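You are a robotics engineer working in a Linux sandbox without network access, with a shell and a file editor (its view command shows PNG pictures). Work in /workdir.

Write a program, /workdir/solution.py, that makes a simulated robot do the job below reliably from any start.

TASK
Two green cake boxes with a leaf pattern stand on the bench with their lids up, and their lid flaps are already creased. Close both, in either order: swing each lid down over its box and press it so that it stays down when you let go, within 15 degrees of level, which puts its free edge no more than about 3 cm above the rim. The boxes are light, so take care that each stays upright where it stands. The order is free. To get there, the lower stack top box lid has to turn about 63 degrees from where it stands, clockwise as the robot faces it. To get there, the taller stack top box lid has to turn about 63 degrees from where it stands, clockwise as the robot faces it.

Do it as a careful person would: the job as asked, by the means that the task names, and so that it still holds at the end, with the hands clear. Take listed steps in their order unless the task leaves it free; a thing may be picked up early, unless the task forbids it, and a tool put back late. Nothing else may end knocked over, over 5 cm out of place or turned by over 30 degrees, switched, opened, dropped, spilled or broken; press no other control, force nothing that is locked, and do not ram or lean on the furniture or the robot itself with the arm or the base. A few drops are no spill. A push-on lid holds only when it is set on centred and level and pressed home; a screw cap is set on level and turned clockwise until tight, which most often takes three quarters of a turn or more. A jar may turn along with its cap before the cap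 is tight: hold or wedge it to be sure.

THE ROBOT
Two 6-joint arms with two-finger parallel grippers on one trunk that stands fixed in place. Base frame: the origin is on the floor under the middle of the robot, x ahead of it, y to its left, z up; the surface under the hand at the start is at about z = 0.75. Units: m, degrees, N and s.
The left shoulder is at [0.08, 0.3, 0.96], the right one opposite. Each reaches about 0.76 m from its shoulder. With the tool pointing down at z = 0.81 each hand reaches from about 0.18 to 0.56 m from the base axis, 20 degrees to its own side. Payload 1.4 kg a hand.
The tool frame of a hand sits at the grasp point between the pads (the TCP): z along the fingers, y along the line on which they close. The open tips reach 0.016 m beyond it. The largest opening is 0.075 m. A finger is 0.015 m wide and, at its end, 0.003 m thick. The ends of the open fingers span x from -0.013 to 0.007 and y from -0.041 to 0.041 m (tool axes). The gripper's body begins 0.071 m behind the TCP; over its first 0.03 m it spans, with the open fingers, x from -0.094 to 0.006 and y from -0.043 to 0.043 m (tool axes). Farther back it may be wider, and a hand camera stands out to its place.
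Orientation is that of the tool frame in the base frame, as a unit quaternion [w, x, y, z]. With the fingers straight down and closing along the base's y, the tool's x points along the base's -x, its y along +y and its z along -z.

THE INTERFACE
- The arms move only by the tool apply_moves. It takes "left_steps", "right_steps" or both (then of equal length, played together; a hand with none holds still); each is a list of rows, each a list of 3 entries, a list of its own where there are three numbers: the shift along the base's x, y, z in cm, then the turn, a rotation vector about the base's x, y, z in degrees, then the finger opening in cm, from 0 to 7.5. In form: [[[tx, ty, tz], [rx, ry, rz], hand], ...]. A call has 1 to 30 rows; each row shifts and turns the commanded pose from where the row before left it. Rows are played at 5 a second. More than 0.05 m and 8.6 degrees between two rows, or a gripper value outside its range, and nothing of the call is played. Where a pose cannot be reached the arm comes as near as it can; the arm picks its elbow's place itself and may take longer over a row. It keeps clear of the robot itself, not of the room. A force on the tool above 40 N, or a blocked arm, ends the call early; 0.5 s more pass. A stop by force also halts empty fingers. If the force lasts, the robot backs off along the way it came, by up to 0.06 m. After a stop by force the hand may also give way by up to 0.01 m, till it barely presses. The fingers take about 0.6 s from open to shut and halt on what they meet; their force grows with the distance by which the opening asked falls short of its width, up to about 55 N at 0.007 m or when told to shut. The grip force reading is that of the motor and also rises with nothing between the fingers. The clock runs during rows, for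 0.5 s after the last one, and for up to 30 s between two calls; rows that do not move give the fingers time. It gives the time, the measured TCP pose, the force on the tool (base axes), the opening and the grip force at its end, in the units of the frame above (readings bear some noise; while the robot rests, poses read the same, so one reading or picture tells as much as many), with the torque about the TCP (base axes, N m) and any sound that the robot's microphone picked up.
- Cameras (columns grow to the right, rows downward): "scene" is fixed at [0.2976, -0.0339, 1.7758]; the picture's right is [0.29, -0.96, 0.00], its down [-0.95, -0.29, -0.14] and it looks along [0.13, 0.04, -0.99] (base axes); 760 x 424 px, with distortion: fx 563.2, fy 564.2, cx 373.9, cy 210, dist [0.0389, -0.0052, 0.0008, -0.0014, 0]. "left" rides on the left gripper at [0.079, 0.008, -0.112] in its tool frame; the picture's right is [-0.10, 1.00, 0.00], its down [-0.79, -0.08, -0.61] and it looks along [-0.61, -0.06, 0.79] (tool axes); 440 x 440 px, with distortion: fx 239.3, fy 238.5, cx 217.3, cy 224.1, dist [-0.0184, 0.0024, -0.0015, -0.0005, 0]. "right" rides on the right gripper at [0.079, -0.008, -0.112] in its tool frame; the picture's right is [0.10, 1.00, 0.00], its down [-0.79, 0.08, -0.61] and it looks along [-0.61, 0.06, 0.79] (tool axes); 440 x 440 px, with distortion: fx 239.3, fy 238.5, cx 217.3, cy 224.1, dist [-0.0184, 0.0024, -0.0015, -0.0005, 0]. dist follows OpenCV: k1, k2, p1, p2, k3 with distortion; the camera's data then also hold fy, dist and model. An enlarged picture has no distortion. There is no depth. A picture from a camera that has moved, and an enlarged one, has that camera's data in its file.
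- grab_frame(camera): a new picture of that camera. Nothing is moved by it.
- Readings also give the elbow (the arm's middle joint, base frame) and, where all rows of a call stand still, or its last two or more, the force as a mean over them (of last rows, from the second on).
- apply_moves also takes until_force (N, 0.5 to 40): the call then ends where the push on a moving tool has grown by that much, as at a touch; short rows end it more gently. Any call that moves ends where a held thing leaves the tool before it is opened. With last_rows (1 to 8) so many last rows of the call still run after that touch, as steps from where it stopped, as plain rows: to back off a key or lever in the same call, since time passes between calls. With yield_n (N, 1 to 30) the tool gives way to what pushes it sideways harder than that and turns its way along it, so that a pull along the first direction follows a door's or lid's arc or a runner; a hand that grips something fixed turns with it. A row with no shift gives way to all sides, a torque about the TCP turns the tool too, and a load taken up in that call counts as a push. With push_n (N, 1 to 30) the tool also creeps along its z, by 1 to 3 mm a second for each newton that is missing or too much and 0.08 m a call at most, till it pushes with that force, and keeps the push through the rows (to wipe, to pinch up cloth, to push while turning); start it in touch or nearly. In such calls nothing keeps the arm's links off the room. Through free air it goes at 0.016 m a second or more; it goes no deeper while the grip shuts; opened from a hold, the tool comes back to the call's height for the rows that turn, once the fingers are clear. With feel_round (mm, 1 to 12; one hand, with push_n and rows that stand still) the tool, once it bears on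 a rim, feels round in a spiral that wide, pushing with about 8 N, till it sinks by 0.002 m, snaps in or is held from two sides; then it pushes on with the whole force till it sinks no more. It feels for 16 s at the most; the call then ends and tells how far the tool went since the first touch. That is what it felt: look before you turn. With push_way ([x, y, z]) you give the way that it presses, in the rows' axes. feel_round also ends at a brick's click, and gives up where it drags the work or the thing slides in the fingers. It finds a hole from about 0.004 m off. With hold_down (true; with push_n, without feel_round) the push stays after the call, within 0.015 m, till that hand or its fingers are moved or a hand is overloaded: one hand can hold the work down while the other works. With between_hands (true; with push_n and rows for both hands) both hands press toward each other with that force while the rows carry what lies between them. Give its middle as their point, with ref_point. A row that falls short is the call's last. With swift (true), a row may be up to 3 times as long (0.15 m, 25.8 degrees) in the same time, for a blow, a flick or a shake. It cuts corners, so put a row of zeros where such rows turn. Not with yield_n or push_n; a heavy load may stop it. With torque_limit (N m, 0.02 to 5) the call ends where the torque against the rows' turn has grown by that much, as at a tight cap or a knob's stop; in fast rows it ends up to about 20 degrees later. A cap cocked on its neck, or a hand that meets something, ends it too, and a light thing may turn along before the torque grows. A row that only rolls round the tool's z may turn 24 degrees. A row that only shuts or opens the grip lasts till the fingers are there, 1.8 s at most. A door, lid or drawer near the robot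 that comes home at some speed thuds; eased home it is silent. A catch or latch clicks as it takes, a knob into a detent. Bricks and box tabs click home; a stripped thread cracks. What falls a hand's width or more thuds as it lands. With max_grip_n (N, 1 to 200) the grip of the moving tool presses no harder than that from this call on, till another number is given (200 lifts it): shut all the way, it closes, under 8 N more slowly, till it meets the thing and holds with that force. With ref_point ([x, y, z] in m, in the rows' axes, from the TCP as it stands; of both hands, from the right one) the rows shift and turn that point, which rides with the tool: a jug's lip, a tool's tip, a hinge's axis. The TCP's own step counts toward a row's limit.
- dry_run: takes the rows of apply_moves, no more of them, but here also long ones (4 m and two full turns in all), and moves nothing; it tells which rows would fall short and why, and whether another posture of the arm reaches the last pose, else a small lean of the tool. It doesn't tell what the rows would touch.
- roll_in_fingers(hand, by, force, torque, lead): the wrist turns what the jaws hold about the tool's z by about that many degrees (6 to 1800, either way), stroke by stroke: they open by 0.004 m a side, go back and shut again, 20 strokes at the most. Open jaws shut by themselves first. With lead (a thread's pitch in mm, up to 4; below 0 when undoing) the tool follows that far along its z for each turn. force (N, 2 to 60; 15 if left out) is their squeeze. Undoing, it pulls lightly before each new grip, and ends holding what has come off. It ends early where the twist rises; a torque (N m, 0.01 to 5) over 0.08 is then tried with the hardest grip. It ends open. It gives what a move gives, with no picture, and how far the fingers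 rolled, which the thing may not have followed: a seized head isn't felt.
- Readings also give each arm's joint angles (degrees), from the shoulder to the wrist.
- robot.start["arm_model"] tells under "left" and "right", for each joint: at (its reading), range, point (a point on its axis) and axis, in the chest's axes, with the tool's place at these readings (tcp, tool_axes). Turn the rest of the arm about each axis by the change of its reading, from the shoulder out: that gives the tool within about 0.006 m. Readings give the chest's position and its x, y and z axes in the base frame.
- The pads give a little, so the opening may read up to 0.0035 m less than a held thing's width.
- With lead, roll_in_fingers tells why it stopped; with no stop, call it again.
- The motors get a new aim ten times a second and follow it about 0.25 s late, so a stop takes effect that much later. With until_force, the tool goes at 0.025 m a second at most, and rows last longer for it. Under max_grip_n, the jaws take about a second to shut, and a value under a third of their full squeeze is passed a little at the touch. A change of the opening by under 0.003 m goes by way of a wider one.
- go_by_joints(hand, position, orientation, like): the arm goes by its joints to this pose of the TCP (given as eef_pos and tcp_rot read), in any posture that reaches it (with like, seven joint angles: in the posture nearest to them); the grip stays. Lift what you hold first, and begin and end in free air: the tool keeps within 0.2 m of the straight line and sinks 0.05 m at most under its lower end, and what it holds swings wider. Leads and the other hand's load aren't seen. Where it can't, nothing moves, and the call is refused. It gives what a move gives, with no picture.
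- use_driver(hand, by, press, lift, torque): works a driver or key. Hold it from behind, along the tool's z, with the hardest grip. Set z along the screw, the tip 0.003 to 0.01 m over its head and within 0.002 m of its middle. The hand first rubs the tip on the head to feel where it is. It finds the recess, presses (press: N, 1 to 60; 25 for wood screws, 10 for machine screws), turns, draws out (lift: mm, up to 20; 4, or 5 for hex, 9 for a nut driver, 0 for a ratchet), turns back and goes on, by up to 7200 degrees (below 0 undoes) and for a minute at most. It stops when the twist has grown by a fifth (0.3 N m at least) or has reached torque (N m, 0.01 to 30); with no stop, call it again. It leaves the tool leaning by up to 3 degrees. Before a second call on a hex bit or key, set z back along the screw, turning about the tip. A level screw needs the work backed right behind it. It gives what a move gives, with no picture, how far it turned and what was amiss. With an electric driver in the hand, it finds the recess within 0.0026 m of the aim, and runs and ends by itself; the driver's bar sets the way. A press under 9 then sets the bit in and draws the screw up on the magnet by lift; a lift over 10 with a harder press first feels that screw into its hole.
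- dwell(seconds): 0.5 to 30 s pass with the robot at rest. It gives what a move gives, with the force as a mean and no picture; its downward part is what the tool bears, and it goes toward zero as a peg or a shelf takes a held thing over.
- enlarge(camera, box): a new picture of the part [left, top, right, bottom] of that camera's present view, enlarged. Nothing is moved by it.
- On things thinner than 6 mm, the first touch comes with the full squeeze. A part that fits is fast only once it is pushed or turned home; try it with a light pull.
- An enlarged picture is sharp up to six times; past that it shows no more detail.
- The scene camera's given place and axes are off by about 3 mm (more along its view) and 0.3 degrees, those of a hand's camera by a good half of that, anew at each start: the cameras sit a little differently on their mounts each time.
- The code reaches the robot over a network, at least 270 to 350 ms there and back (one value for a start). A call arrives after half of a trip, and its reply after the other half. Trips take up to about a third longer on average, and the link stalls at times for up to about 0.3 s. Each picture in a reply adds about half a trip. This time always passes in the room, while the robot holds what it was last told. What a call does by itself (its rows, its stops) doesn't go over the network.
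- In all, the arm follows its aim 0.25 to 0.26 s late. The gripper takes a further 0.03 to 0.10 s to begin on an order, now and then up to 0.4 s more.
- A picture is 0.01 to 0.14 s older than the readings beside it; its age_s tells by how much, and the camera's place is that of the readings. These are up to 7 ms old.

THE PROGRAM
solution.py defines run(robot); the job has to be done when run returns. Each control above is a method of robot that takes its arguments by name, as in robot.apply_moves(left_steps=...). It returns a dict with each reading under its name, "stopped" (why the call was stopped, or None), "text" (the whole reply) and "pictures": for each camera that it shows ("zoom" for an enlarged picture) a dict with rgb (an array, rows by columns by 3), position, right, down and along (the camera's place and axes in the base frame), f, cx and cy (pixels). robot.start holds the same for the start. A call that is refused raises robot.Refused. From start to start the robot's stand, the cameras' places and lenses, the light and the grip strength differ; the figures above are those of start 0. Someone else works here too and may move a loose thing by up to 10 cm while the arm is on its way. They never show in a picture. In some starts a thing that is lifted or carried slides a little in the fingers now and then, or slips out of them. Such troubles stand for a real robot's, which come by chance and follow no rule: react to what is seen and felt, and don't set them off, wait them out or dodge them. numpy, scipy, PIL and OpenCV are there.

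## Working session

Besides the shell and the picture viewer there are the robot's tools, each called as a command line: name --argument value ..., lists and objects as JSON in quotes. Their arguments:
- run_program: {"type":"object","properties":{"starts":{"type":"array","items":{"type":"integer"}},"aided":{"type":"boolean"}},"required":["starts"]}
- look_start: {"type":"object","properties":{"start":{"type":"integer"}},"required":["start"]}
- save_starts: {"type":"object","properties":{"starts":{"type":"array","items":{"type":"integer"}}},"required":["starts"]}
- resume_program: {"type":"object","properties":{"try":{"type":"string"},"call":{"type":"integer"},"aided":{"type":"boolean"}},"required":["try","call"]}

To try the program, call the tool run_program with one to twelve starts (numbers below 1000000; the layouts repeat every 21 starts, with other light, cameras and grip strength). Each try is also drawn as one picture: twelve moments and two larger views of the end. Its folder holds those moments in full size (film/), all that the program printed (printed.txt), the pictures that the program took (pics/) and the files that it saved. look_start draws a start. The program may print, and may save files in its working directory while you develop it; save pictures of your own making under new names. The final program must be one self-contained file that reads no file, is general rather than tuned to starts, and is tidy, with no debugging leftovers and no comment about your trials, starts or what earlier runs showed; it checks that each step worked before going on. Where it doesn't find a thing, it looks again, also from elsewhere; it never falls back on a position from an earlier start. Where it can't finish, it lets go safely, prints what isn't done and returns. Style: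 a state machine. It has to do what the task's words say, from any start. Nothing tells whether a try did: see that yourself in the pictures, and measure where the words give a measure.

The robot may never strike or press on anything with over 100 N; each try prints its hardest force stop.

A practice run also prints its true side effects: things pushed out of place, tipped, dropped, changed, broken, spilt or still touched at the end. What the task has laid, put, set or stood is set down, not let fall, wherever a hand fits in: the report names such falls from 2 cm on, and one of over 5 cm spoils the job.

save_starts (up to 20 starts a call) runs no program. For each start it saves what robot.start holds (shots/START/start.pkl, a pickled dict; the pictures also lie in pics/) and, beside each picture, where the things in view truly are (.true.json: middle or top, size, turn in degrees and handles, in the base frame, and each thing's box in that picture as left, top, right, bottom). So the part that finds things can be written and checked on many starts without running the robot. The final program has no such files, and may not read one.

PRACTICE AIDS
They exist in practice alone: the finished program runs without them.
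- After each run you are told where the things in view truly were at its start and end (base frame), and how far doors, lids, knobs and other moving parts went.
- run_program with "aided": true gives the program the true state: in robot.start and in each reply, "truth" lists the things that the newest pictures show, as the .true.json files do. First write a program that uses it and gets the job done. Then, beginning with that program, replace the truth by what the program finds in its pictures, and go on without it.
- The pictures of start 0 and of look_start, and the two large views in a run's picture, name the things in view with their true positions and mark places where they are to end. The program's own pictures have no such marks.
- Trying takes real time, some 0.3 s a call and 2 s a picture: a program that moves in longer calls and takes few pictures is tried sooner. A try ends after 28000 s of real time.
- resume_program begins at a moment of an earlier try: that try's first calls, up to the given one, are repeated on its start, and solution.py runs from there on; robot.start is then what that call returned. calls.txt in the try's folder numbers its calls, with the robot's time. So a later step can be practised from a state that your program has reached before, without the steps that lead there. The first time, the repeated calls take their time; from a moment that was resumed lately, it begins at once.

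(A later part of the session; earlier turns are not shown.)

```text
truly, at the start (base frame, m): lower stack top box lid middle [0.5, 0.104, 0.871], turned to 27.4 degrees (shut 90.0, open -25.0); taller stack top box lid middle [0.5, -0.136, 0.871], turned to 27.4 degrees (shut 90.0, open -25.0); taller stack top box left dust flap middle [0.434, -0.156, 0.861], turned to 94.9 degrees (shut 89.0, open 0.0); taller stack top box tuck flap middle [0.5, -0.173, 0.919], turned to 95.3 degrees (shut 82.0, open 0.0); cake box middle [0.5, -0.171, 0.784], turned 0.0 degrees; lower stack top box left dust flap middle [0.434, 0.084, 0.861], turned to 94.9 degrees (shut 89.0, open 0.0); taller stack top box right dust flap middle [0.566, -0.156, 0.861], turned to 94.9 degrees (shut 89.0, open 0.0); order card middle [0.6, -0.35, 0.75], turned -88.0 degrees; lower stack top box tuck flap middle [0.5, 0.067, 0.919], turned to 95.3 degrees (shut 82.0, open 0.0); lower stack top box right dust flap middle [0.566, 0.084, 0.861], turned to 94.9 degrees (shut 89.0, open 0.0); cake box middle [0.5, 0.069, 0.784], turned 0.0 degrees; top green box blank tuck flap middle [0.648, 0.363, 0.758], turned to -0.1 degrees (shut 90.0, open 0.0); green box blank tuck flap middle [0.645, 0.37, 0.754], turned to 0.0 degrees (shut 90.0, open 0.0); green box blank tuck flap middle [0.648, 0.363, 0.757], turned to -0.1 degrees (shut 90.0, open 0.0); green box blank tuck flap middle [0.646, 0.371, 0.753], turned to 0.0 degrees (shut 90.0, open 0.0); ink pad middle [0.599, -0.505, 0.757], turned -90.0 degrees
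truly, at the end (base frame, m): lower stack top box lid middle [0.498, 0.073, 0.825], turned to 83.2 degrees (shut 90.0, open -25.0); taller stack top box lid middle [0.5, -0.169, 0.825], turned to 83.2 degrees (shut 90.0, open -25.0); taller stack top box tuck flap middle [0.499, -0.229, 0.822], turned to 95.2 degrees (shut 82.0, open 0.0); taller stack top box left dust flap middle [0.434, -0.171, 0.803], turned to 95.1 degrees (shut 89.0, open 0.0); cake box middle [0.5, -0.172, 0.784], turned -1.0 degrees; order card middle [0.6, -0.35, 0.75], turned -88.0 degrees; taller stack top box right dust flap middle [0.566, -0.172, 0.803], turned to 95.1 degrees (shut 89.0, open 0.0); lower stack top box left dust flap middle [0.432, 0.071, 0.803], turned to 95.0 degrees (shut 89.0, open 0.0); ink pad middle [0.599, -0.505, 0.757], turned -90.0 degrees; green box blank tuck flap middle [0.645, 0.37, 0.754], turned to 0.0 degrees (shut 90.0, open 0.0); top green box blank tuck flap middle [0.648, 0.363, 0.758], turned to -0.1 degrees (shut 90.0, open 0.0); green box blank tuck flap middle [0.651, 0.376, 0.756], turned to -0.0 degrees (shut 90.0, open 0.0); green box blank tuck flap middle [0.652, 0.396, 0.752], turned to 0.0 degrees (shut 90.0, open 0.0); cake box middle [0.498, 0.07, 0.784], turned 0.0 degrees; lower stack top box right dust flap middle [0.564, 0.07, 0.803], turned to 95.0 degrees (shut 89.0, open 0.0); lower stack top box tuck flap middle [0.498, 0.013, 0.822], turned to 95.1 degrees (shut 82.0, open 0.0)
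truly, parts that move: lower stack top box lid turns from 90 (shut) to -25 (open) degrees: 27.4 at the start, 27.4 to 95.7 on the way, 83.2 at the end; taller stack top box lid turns from 90 (shut) to -25 (open) degrees: 27.4 at the start, 27.4 to 95.7 on the way, 83.2 at the end; taller stack top box left dust flap turns from 89 (shut) to 0 (open) degrees: 94.9 at the start, 94.9 to 95.1 on the way, 95.1 at the end; taller stack top box tuck flap turns from 82 (shut) to 0 (open) degrees: 95.3 at the start, 95.2 to 95.3 on the way, 95.2 at the end; lower stack top box left dust flap turns from 89 (shut) to 0 (open) degrees: 94.9 at the start, 94.9 to 95 on the way, 95 at the end; taller stack top box right dust flap turns from 89 (shut) to 0 (open) degrees: 94.9 at the start, 94.9 to 95.1 on the way, 95.1 at the end; lower stack top box tuck flap turns from 82 (shut) to 0 (open) degrees: 95.3 at the start, 95.1 to 95.3 on the way, 95.1 at the end; lower stack top box right dust flap turns from 89 (shut) to 0 (open) degrees: 94.9 at the start, 94.9 to 95 on the way, 95 at the end
Seen: box at (0.502, 0.069), turned -1 degrees, lid 62.5 degrees above level; box at (0.500, -0.171), turned 0 degrees, lid 62.6 degrees above level
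Seen: box at (0.499, 0.071), turned -1 degrees, lid 6.3 degrees above level; box at (0.500, -0.171), turned -1 degrees, lid 62.1 degrees above level
Seen: box at (0.499, 0.071), turned -1 degrees, lid 8.5 degrees above level; box at (0.500, -0.172), turned -1 degrees, lid 7.0 degrees above level
Shut: box at (0.499, 0.071), turned -1 degrees, lid 8.5 degrees above level
Shut: box at (0.500, -0.172), turned -1 degrees, lid 7.0 degrees above level

start 945014: the program ran to its end; ended at 82 s after 44 calls; force stops 0; side effects: none; picture: runs/017_start945014/film.png
truly, at the start (base frame, m): lower stack top box lid middle [0.55, 0.154, 0.871], turned to 27.4 degrees (shut 90.0, open -25.0); taller stack top box lid middle [0.55, -0.086, 0.871], turned to 27.4 degrees (shut 90.0, open -25.0); lower stack top box left dust flap middle [0.484, 0.134, 0.861], turned to 94.9 degrees (shut 89.0, open 0.0); taller stack top box left dust flap middle [0.484, -0.106, 0.861], turned to 94.9 degrees (shut 89.0, open 0.0); taller stack top box tuck flap middle [0.55, -0.123, 0.919], turned to 95.3 degrees (shut 82.0, open 0.0); lower stack top box tuck flap middle [0.55, 0.117, 0.919], turned to 95.3 degrees (shut 82.0, open 0.0); cake box middle [0.55, -0.121, 0.784], turned 0.0 degrees; cake box middle [0.55, 0.119, 0.784], turned 0.0 degrees; lower stack top box right dust flap middle [0.616, 0.134, 0.861], turned to 94.9 degrees (shut 89.0, open 0.0); order card middle [0.65, -0.3, 0.75], turned -88.0 degrees; taller stack top box right dust flap middle [0.616, -0.106, 0.861], turned to 94.9 degrees (shut 89.0, open 0.0); ink pad middle [0.649, -0.455, 0.757], turned -90.0 degrees; top green box blank tuck flap middle [0.698, 0.413, 0.758], turned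 to -0.1 degrees (shut 90.0, open 0.0); green box blank tuck flap middle [0.695, 0.42, 0.754], turned to 0.0 degrees (shut 90.0, open 0.0); green box blank tuck flap middle [0.701, 0.426, 0.756], turned to -0.0 degrees (shut 90.0, open 0.0); green box blank tuck flap middle [0.702, 0.446, 0.752], turned to 0.0 degrees (shut 90.0, open 0.0)
truly, at the end (base frame, m): lower stack top box lid middle [0.549, 0.123, 0.825], turned to 83.3 degrees (shut 90.0, open -25.0); taller stack top box lid middle [0.551, -0.119, 0.825], turned to 83.3 degrees (shut 90.0, open -25.0); taller stack top box tuck flap middle [0.551, -0.179, 0.822], turned to 95.1 degrees (shut 82.0, open 0.0); taller stack top box left dust flap middle [0.485, -0.121, 0.803], turned to 95.3 degrees (shut 89.0, open 0.0); lower stack top box left dust flap middle [0.483, 0.121, 0.803], turned to 95.0 degrees (shut 89.0, open 0.0); cake box middle [0.551, -0.121, 0.784], turned 0.0 degrees; ink pad middle [0.649, -0.455, 0.757], turned -90.0 degrees; order card middle [0.65, -0.3, 0.75], turned -88.0 degrees; cake box middle [0.549, 0.12, 0.784], turned -1.0 degrees; taller stack top box right dust flap middle [0.617, -0.121, 0.803], turned to 95.3 degrees (shut 89.0, open 0.0); lower stack top box tuck flap middle [0.548, 0.062, 0.822], turned to 95.1 degrees (shut 82.0, open 0.0); lower stack top box right dust flap middle [0.615, 0.12, 0.803], turned to 95.0 degrees (shut 89.0, open 0.0)
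truly, parts that move: lower stack top box lid turns from 90 (shut) to -25 (open) degrees: 27.4 at the start, 27.4 to 95.7 on the way, 83.3 at the end; taller stack top box lid turns from 90 (shut) to -25 (open) degrees: 27.4 at the start, 27.4 to 95.7 on the way, 83.3 at the end; lower stack top box left dust flap turns from 89 (shut) to 0 (open) degrees: 94.9 at the start, 94.9 to 95 on the way, 95 at the end; taller stack top box left dust flap turns from 89 (shut) to 0 (open) degrees: 94.9 at the start, 94.9 to 95.5 on the way, 95.3 at the end; taller stack top box tuck flap turns from 82 (shut) to 0 (open) degrees: 95.3 at the start, 95.1 to 95.3 on the way, 95.1 at the end; lower stack top box tuck flap turns from 82 (shut) to 0 (open) degrees: 95.3 at the start, 95.1 to 95.3 on the way, 95.1 at the end; lower stack top box right dust flap turns from 89 (shut) to 0 (open) degrees: 94.9 at the start, 94.9 to 95 on the way, 95 at the end; taller stack top box right dust flap turns from 89 (shut) to 0 (open) degrees: 94.9 at the start, 94.9 to 95.4 on the way, 95.3 at the end
Seen: box at (0.542, 0.118), turned 0 degrees, lid 63.1 degrees above level; box at (0.543, -0.121), turned 0 degrees, lid 62.6 degrees above level
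Seen: box at (0.541, 0.120), turned 0 degrees, lid 7.4 degrees above level; box at (0.543, -0.121), turned 0 degrees, lid 62.7 degrees above level
Seen: box at (0.540, 0.120), turned 0 degrees, lid 5.2 degrees above level; box at (0.544, -0.121), turned 0 degrees, lid 6.4 degrees above level
Shut: box at (0.540, 0.120), turned 0 degrees, lid 5.2 degrees above level
Shut: box at (0.544, -0.121), turned 0 degrees, lid 6.4 degrees above level

start 315012: the program ran to its end; ended at 88 s after 44 calls; force stops 0; side effects: none; picture: runs/017_start315012/film.png
truly, at the start (base frame, m): lower stack top box lid middle [0.5, 0.154, 0.871], turned to 27.4 degrees (shut 90.0, open -25.0); taller stack top box lid middle [0.5, -0.086, 0.871], turned to 27.4 degrees (shut 90.0, open -25.0); lower stack top box left dust flap middle [0.434, 0.134, 0.861], turned to 94.9 degrees (shut 89.0, open 0.0); taller stack top box left dust flap middle [0.434, -0.106, 0.861], turned to 94.9 degrees (shut 89.0, open 0.0); taller stack top box tuck flap middle [0.5, -0.123, 0.919], turned to 95.3 degrees (shut 82.0, open 0.0); lower stack top box tuck flap middle [0.5, 0.117, 0.919], turned to 95.3 degrees (shut 82.0, open 0.0); cake box middle [0.5, -0.121, 0.784], turned 0.0 degrees; cake box middle [0.5, 0.119, 0.784], turned 0.0 degrees; lower stack top box right dust flap middle [0.566, 0.134, 0.861], turned to 94.9 degrees (shut 89.0, open 0.0); order card middle [0.6, -0.3, 0.75], turned -88.0 degrees; taller stack top box right dust flap middle [0.566, -0.106, 0.861], turned to 94.9 degrees (shut 89.0, open 0.0); ink pad middle [0.599, -0.455, 0.757], turned -90.0 degrees; top green box blank tuck flap middle [0.648, 0.413, 0.758], turned to -0.1 degrees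 (shut 90.0, open 0.0); green box blank tuck flap middle [0.645, 0.42, 0.754], turned to 0.0 degrees (shut 90.0, open 0.0); green box blank tuck flap middle [0.651, 0.426, 0.756], turned to -0.0 degrees (shut 90.0, open 0.0); green box blank tuck flap middle [0.652, 0.446, 0.752], turned to 0.0 degrees (shut 90.0, open 0.0)
truly, at the end (base frame, m): lower stack top box lid middle [0.5, 0.122, 0.825], turned to 83.3 degrees (shut 90.0, open -25.0); taller stack top box lid middle [0.5, -0.119, 0.825], turned to 83.2 degrees (shut 90.0, open -25.0); taller stack top box tuck flap middle [0.499, -0.179, 0.822], turned to 95.1 degrees (shut 82.0, open 0.0); taller stack top box left dust flap middle [0.434, -0.121, 0.803], turned to 95.0 degrees (shut 89.0, open 0.0); lower stack top box left dust flap middle [0.434, 0.12, 0.803], turned to 95.3 degrees (shut 89.0, open 0.0); ink pad middle [0.599, -0.455, 0.757], turned -90.0 degrees; order card middle [0.6, -0.3, 0.75], turned -88.0 degrees; cake box middle [0.5, -0.121, 0.784], turned 0.0 degrees; cake box middle [0.5, 0.119, 0.784], turned 0.0 degrees; taller stack top box right dust flap middle [0.566, -0.122, 0.803], turned to 95.0 degrees (shut 89.0, open 0.0); top green box blank tuck flap middle [0.648, 0.413, 0.758], turned to -0.1 degrees (shut 90.0, open 0.0); green box blank tuck flap middle [0.645, 0.42, 0.754], turned to 0.0 degrees (shut 90.0, open 0.0); green box blank tuck flap middle [0.646, 0.421, 0.753], turned to 0.0 degrees (shut 90.0, open 0.0); lower stack top box tuck flap middle [0.5, 0.062, 0.822], turned to 95.1 degrees (shut 82.0, open 0.0); lower stack top box right dust flap middle [0.566, 0.119, 0.803], turned to 95.3 degrees (shut 89.0, open 0.0); green box blank tuck flap middle [0.651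, 0.426, 0.756], turned to -0.0 degrees (shut 90.0, open 0.0)
truly, parts that move: lower stack top box lid turns from 90 (shut) to -25 (open) degrees: 27.4 at the start, 27.4 to 95.7 on the way, 83.3 at the end; taller stack top box lid turns from 90 (shut) to -25 (open) degrees: 27.4 at the start, 27.4 to 95.7 on the way, 83.2 at the end; lower stack top box left dust flap turns from 89 (shut) to 0 (open) degrees: 94.9 at the start, 94.9 to 95.3 on the way, 95.3 at the end; taller stack top box left dust flap turns from 89 (shut) to 0 (open) degrees: 94.9 at the start, 94.9 to 95 on the way, 95 at the end; taller stack top box tuck flap turns from 82 (shut) to 0 (open) degrees: 95.3 at the start, 95.1 to 95.3 on the way, 95.1 at the end; lower stack top box tuck flap turns from 82 (shut) to 0 (open) degrees: 95.3 at the start, 95.1 to 95.3 on the way, 95.1 at the end; lower stack top box right dust flap turns from 89 (shut) to 0 (open) degrees: 94.9 at the start, 94.9 to 95.3 on the way, 95.3 at the end; taller stack top box right dust flap turns from 89 (shut) to 0 (open) degrees: 94.9 at the start, 94.9 to 95 on the way, 95 at the end
Seen: box at (0.503, 0.119), turned 0 degrees, lid 62.8 degrees above level; box at (0.503, -0.120), turned 0 degrees, lid 62.5 degrees above level
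Seen: box at (0.504, 0.120), turned 0 degrees, lid 7.2 degrees above level; box at (0.503, -0.121), turned 0 degrees, lid 62.5 degrees above level
Seen: box at (0.504, 0.120), turned 0 degrees, lid 7.6 degrees above level; box at (0.503, -0.121), turned 0 degrees, lid 6.4 degrees above level
Shut: box at (0.504, 0.120), turned 0 degrees, lid 7.6 degrees above level
Shut: box at (0.503, -0.121), turned 0 degrees, lid 6.4 degrees above level

start 8415: the program ran to its end; ended at 82 s after 44 calls; force stops 0; side effects: none; picture: runs/017_start8415/film.png
truly, at the start (base frame, m): lower stack top box lid middle [0.5, 0.104, 0.871], turned to 27.4 degrees (shut 90.0, open -25.0); taller stack top box lid middle [0.5, -0.136, 0.871], turned to 27.4 degrees (shut 90.0, open -25.0); taller stack top box left dust flap middle [0.434, -0.156, 0.861], turned to 94.9 degrees (shut 89.0, open 0.0); taller stack top box tuck flap middle [0.5, -0.173, 0.919], turned to 95.3 degrees (shut 82.0, open 0.0); cake box middle [0.5, -0.171, 0.784], turned 0.0 degrees; lower stack top box left dust flap middle [0.434, 0.084, 0.861], turned to 94.9 degrees (shut 89.0, open 0.0); taller stack top box right dust flap middle [0.566, -0.156, 0.861], turned to 94.9 degrees (shut 89.0, open 0.0); order card middle [0.6, -0.35, 0.75], turned -88.0 degrees; lower stack top box tuck flap middle [0.5, 0.067, 0.919], turned to 95.3 degrees (shut 82.0, open 0.0); cake box middle [0.5, 0.069, 0.784], turned 0.0 degrees; lower stack top box right dust flap middle [0.566, 0.084, 0.861], turned to 94.9 degrees (shut 89.0, open 0.0); top green box blank tuck flap middle [0.648, 0.363, 0.758], turned to -0.1 degrees (shut 90.0, open 0.0); green box blank tuck flap middle [0.645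, 0.37, 0.754], turned to 0.0 degrees (shut 90.0, open 0.0); green box blank tuck flap middle [0.646, 0.371, 0.753], turned to 0.0 degrees (shut 90.0, open 0.0); ink pad middle [0.599, -0.505, 0.757], turned -90.0 degrees; top green box blank left dust flap middle [0.72, 0.275, 0.758], turned to 0.0 degrees (shut 90.0, open 0.0)
truly, at the end (base frame, m): lower stack top box lid middle [0.499, 0.073, 0.825], turned to 83.3 degrees (shut 90.0, open -25.0); taller stack top box lid middle [0.501, -0.168, 0.825], turned to 83.3 degrees (shut 90.0, open -25.0); taller stack top box tuck flap middle [0.501, -0.228, 0.822], turned to 95.1 degrees (shut 82.0, open 0.0); taller stack top box left dust flap middle [0.435, -0.17, 0.803], turned to 95.2 degrees (shut 89.0, open 0.0); cake box middle [0.501, -0.171, 0.784], turned 0.0 degrees; order card middle [0.6, -0.35, 0.75], turned -88.0 degrees; taller stack top box right dust flap middle [0.567, -0.171, 0.803], turned to 95.2 degrees (shut 89.0, open 0.0); lower stack top box left dust flap middle [0.433, 0.071, 0.803], turned to 95.0 degrees (shut 89.0, open 0.0); ink pad middle [0.599, -0.505, 0.757], turned -90.0 degrees; green box blank tuck flap middle [0.645, 0.37, 0.754], turned to 0.0 degrees (shut 90.0, open 0.0); top green box blank tuck flap middle [0.648, 0.363, 0.758], turned to -0.1 degrees (shut 90.0, open 0.0); green box blank tuck flap middle [0.646, 0.371, 0.753], turned to 0.0 degrees (shut 90.0, open 0.0); green box blank tuck flap middle [0.651, 0.376, 0.756], turned to -0.0 degrees (shut 90.0, open 0.0); green box blank tuck flap middle [0.652, 0.396, 0.752], turned to 0.0 degrees (shut 90.0, open 0.0); cake box middle [0.499, 0.07, 0.784], turned 0.0 degrees; lower stack top box right dust flap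 middle [0.565, 0.07, 0.803], turned to 95.0 degrees (shut 89.0, open 0.0)
truly, parts that move: lower stack top box lid turns from 90 (shut) to -25 (open) degrees: 27.4 at the start, 27.4 to 95.7 on the way, 83.3 at the end; taller stack top box lid turns from 90 (shut) to -25 (open) degrees: 27.4 at the start, 27.4 to 95.7 on the way, 83.3 at the end; taller stack top box left dust flap turns from 89 (shut) to 0 (open) degrees: 94.9 at the start, 94.9 to 95.2 on the way, 95.2 at the end; taller stack top box tuck flap turns from 82 (shut) to 0 (open) degrees: 95.3 at the start, 95.1 to 95.3 on the way, 95.1 at the end; lower stack top box left dust flap turns from 89 (shut) to 0 (open) degrees: 94.9 at the start, 94.9 to 95 on the way, 95 at the end; taller stack top box right dust flap turns from 89 (shut) to 0 (open) degrees: 94.9 at the start, 94.9 to 95.2 on the way, 95.2 at the end; lower stack top box tuck flap turns from 82 (shut) to 0 (open) degrees: 95.3 at the start, 95.1 to 95.3 on the way, 95.1 at the end; lower stack top box right dust flap turns from 89 (shut) to 0 (open) degrees: 94.9 at the start, 94.9 to 95 on the way, 95 at the end
Seen: box at (0.502, 0.069), turned 0 degrees, lid 62.5 degrees above level; box at (0.502, -0.170), turned 0 degrees, lid 62.4 degrees above level
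Seen: box at (0.501, 0.070), turned -1 degrees, lid 7.5 degrees above level; box at (0.502, -0.170), turned 0 degrees, lid 62.3 degrees above level
Seen: box at (0.501, 0.070), turned -1 degrees, lid 7.4 degrees above level; box at (0.503, -0.170), turned -1 degrees, lid 7.0 degrees above level
Shut: box at (0.501, 0.070), turned -1 degrees, lid 7.4 degrees above level
Shut: box at (0.503, -0.170), turned -1 degrees, lid 7.0 degrees above level

start 252019: the program ran to its end; ended at 86 s after 44 calls; force stops 0; side effects: none; picture: runs/017_start252019/film.png
truly, at the start (base frame, m): lower stack top box lid middle [0.55, 0.154, 0.871], turned to 27.4 degrees (shut 90.0, open -25.0); taller stack top box lid middle [0.55, -0.086, 0.871], turned to 27.4 degrees (shut 90.0, open -25.0); lower stack top box left dust flap middle [0.484, 0.134, 0.861], turned to 94.9 degrees (shut 89.0, open 0.0); taller stack top box left dust flap middle [0.484, -0.106, 0.861], turned to 94.9 degrees (shut 89.0, open 0.0); taller stack top box tuck flap middle [0.55, -0.123, 0.919], turned to 95.3 degrees (shut 82.0, open 0.0); lower stack top box tuck flap middle [0.55, 0.117, 0.919], turned to 95.3 degrees (shut 82.0, open 0.0); cake box middle [0.55, -0.121, 0.784], turned 0.0 degrees; cake box middle [0.55, 0.119, 0.784], turned 0.0 degrees; order card middle [0.65, -0.3, 0.75], turned -88.0 degrees; taller stack top box right dust flap middle [0.616, -0.106, 0.861], turned to 94.9 degrees (shut 89.0, open 0.0); ink pad middle [0.649, -0.455, 0.757], turned -90.0 degrees; top green box blank tuck flap middle [0.698, 0.413, 0.758], turned to -0.1 degrees (shut 90.0, open 0.0); green box blank tuck flap middle [0.695, 0.42, 0.754], turned to 0.0 degrees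 (shut 90.0, open 0.0); green box blank tuck flap middle [0.701, 0.426, 0.756], turned to -0.0 degrees (shut 90.0, open 0.0); green box blank tuck flap middle [0.702, 0.446, 0.752], turned to 0.0 degrees (shut 90.0, open 0.0); ink pad lid middle [0.721, -0.455, 0.752], turned to 180.0 degrees (shut 0.0, open 180.0)
truly, at the end (base frame, m): lower stack top box lid middle [0.548, 0.123, 0.825], turned to 83.3 degrees (shut 90.0, open -25.0); taller stack top box lid middle [0.55, -0.119, 0.825], turned to 83.3 degrees (shut 90.0, open -25.0); taller stack top box tuck flap middle [0.55, -0.179, 0.822], turned to 95.1 degrees (shut 82.0, open 0.0); taller stack top box left dust flap middle [0.484, -0.121, 0.803], turned to 95.3 degrees (shut 89.0, open 0.0); lower stack top box left dust flap middle [0.482, 0.121, 0.803], turned to 95.0 degrees (shut 89.0, open 0.0); cake box middle [0.55, -0.121, 0.784], turned 0.0 degrees; ink pad middle [0.649, -0.455, 0.757], turned -90.0 degrees; order card middle [0.65, -0.3, 0.75], turned -88.0 degrees; cake box middle [0.548, 0.12, 0.784], turned 0.0 degrees; taller stack top box right dust flap middle [0.616, -0.122, 0.803], turned to 95.3 degrees (shut 89.0, open 0.0); lower stack top box tuck flap middle [0.548, 0.062, 0.822], turned to 95.1 degrees (shut 82.0, open 0.0); lower stack top box right dust flap middle [0.614, 0.12, 0.803], turned to 95.0 degrees (shut 89.0, open 0.0)
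truly, parts that move: lower stack top box lid turns from 90 (shut) to -25 (open) degrees: 27.4 at the start, 27.4 to 95.7 on the way, 83.3 at the end; taller stack top box lid turns from 90 (shut) to -25 (open) degrees: 27.4 at the start, 27.4 to 95.8 on the way, 83.3 at the end; lower stack top box left dust flap turns from 89 (shut) to 0 (open) degrees: 94.9 at the start, 94.9 to 95 on the way, 95 at the end; taller stack top box left dust flap turns from 89 (shut) to 0 (open) degrees: 94.9 at the start, 94.9 to 95.9 on the way, 95.3 at the end; taller stack top box tuck flap turns from 82 (shut) to 0 (open) degrees: 95.3 at the start, 95.1 to 95.3 on the way, 95.1 at the end; lower stack top box tuck flap turns from 82 (shut) to 0 (open) degrees: 95.3 at the start, 95.1 to 95.3 on the way, 95.1 at the end; taller stack top box right dust flap turns from 89 (shut) to 0 (open) degrees: 94.9 at the start, 94.9 to 95.9 on the way, 95.3 at the end; top green box blank tuck flap turns from 90 (shut) to 0 (open) degrees: -0.1 at the start, -0.1 to -0.1 on the way, -0.1 at the end
Seen: box at (0.539, 0.117), turned 0 degrees, lid 62.6 degrees above level; box at (0.538, -0.121), turned 0 degrees, lid 62.5 degrees above level
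Seen: box at (0.537, 0.118), turned 0 degrees, lid 6.2 degrees above level; box at (0.538, -0.121), turned 0 degrees, lid 62.6 degrees above level
Seen: box at (0.537, 0.118), turned 0 degrees, lid 5.8 degrees above level; box at (0.538, -0.122), turned 0 degrees, lid 6.5 degrees above level
Shut: box at (0.537, 0.118), turned 0 degrees, lid 5.8 degrees above level
Shut: box at (0.538, -0.122), turned 0 degrees, lid 6.5 degrees above level
```

View /workdir/runs/017_start2101/film.png

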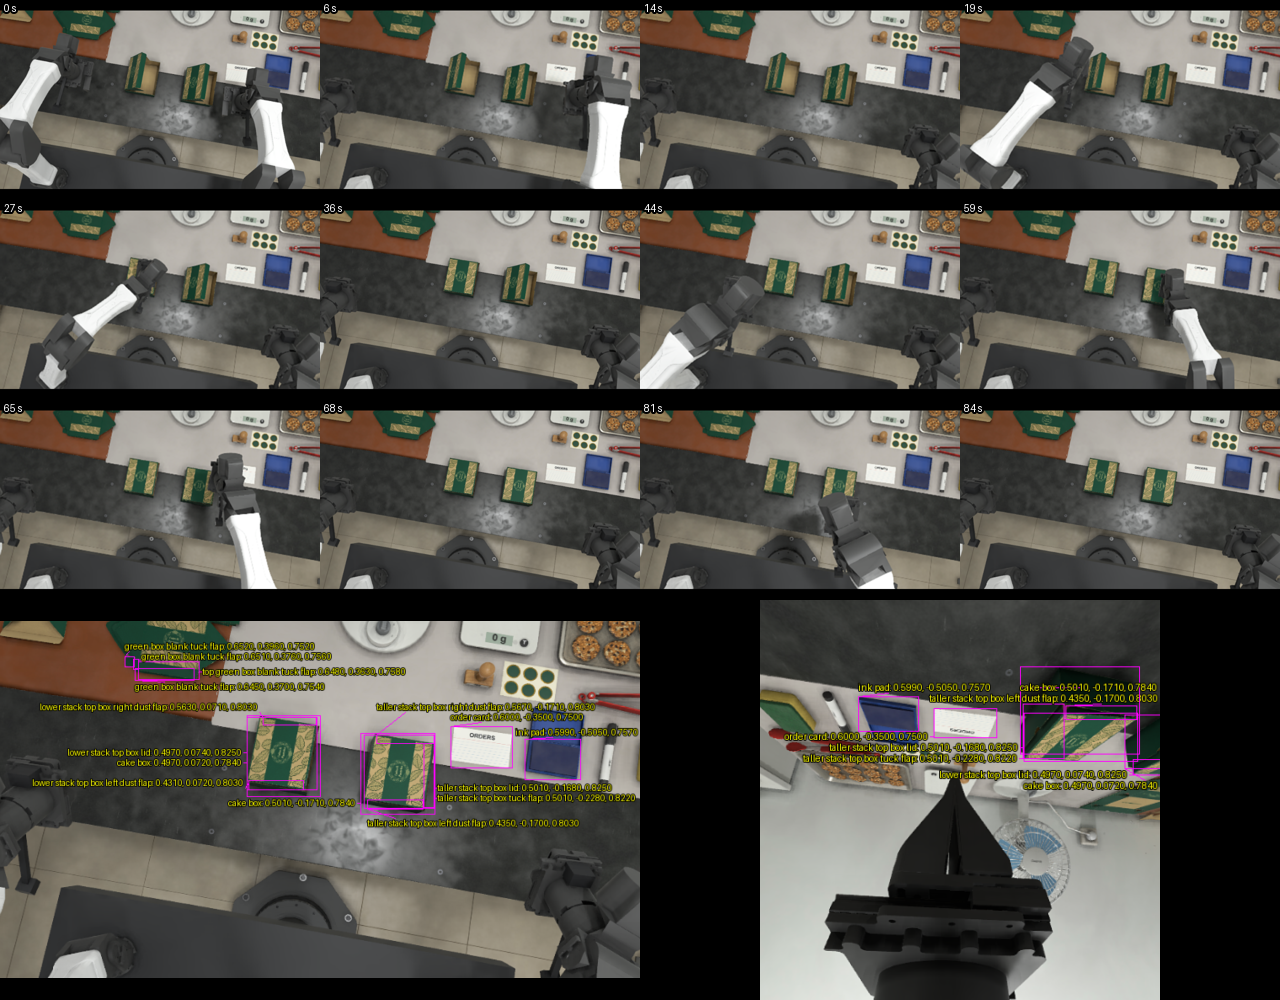

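```bash
cd /workdir && cmp solution.py runs/017_start252019/solution.py && echo "final file = tried file"; grep -nE "open\(|pickle|truth|development|FALSE|CUT|imwrite" solution.py || echo "no dev leftovers"; wc -l solution.py
```

```text
final file = tried file
no dev leftovers
560 solution.py
```

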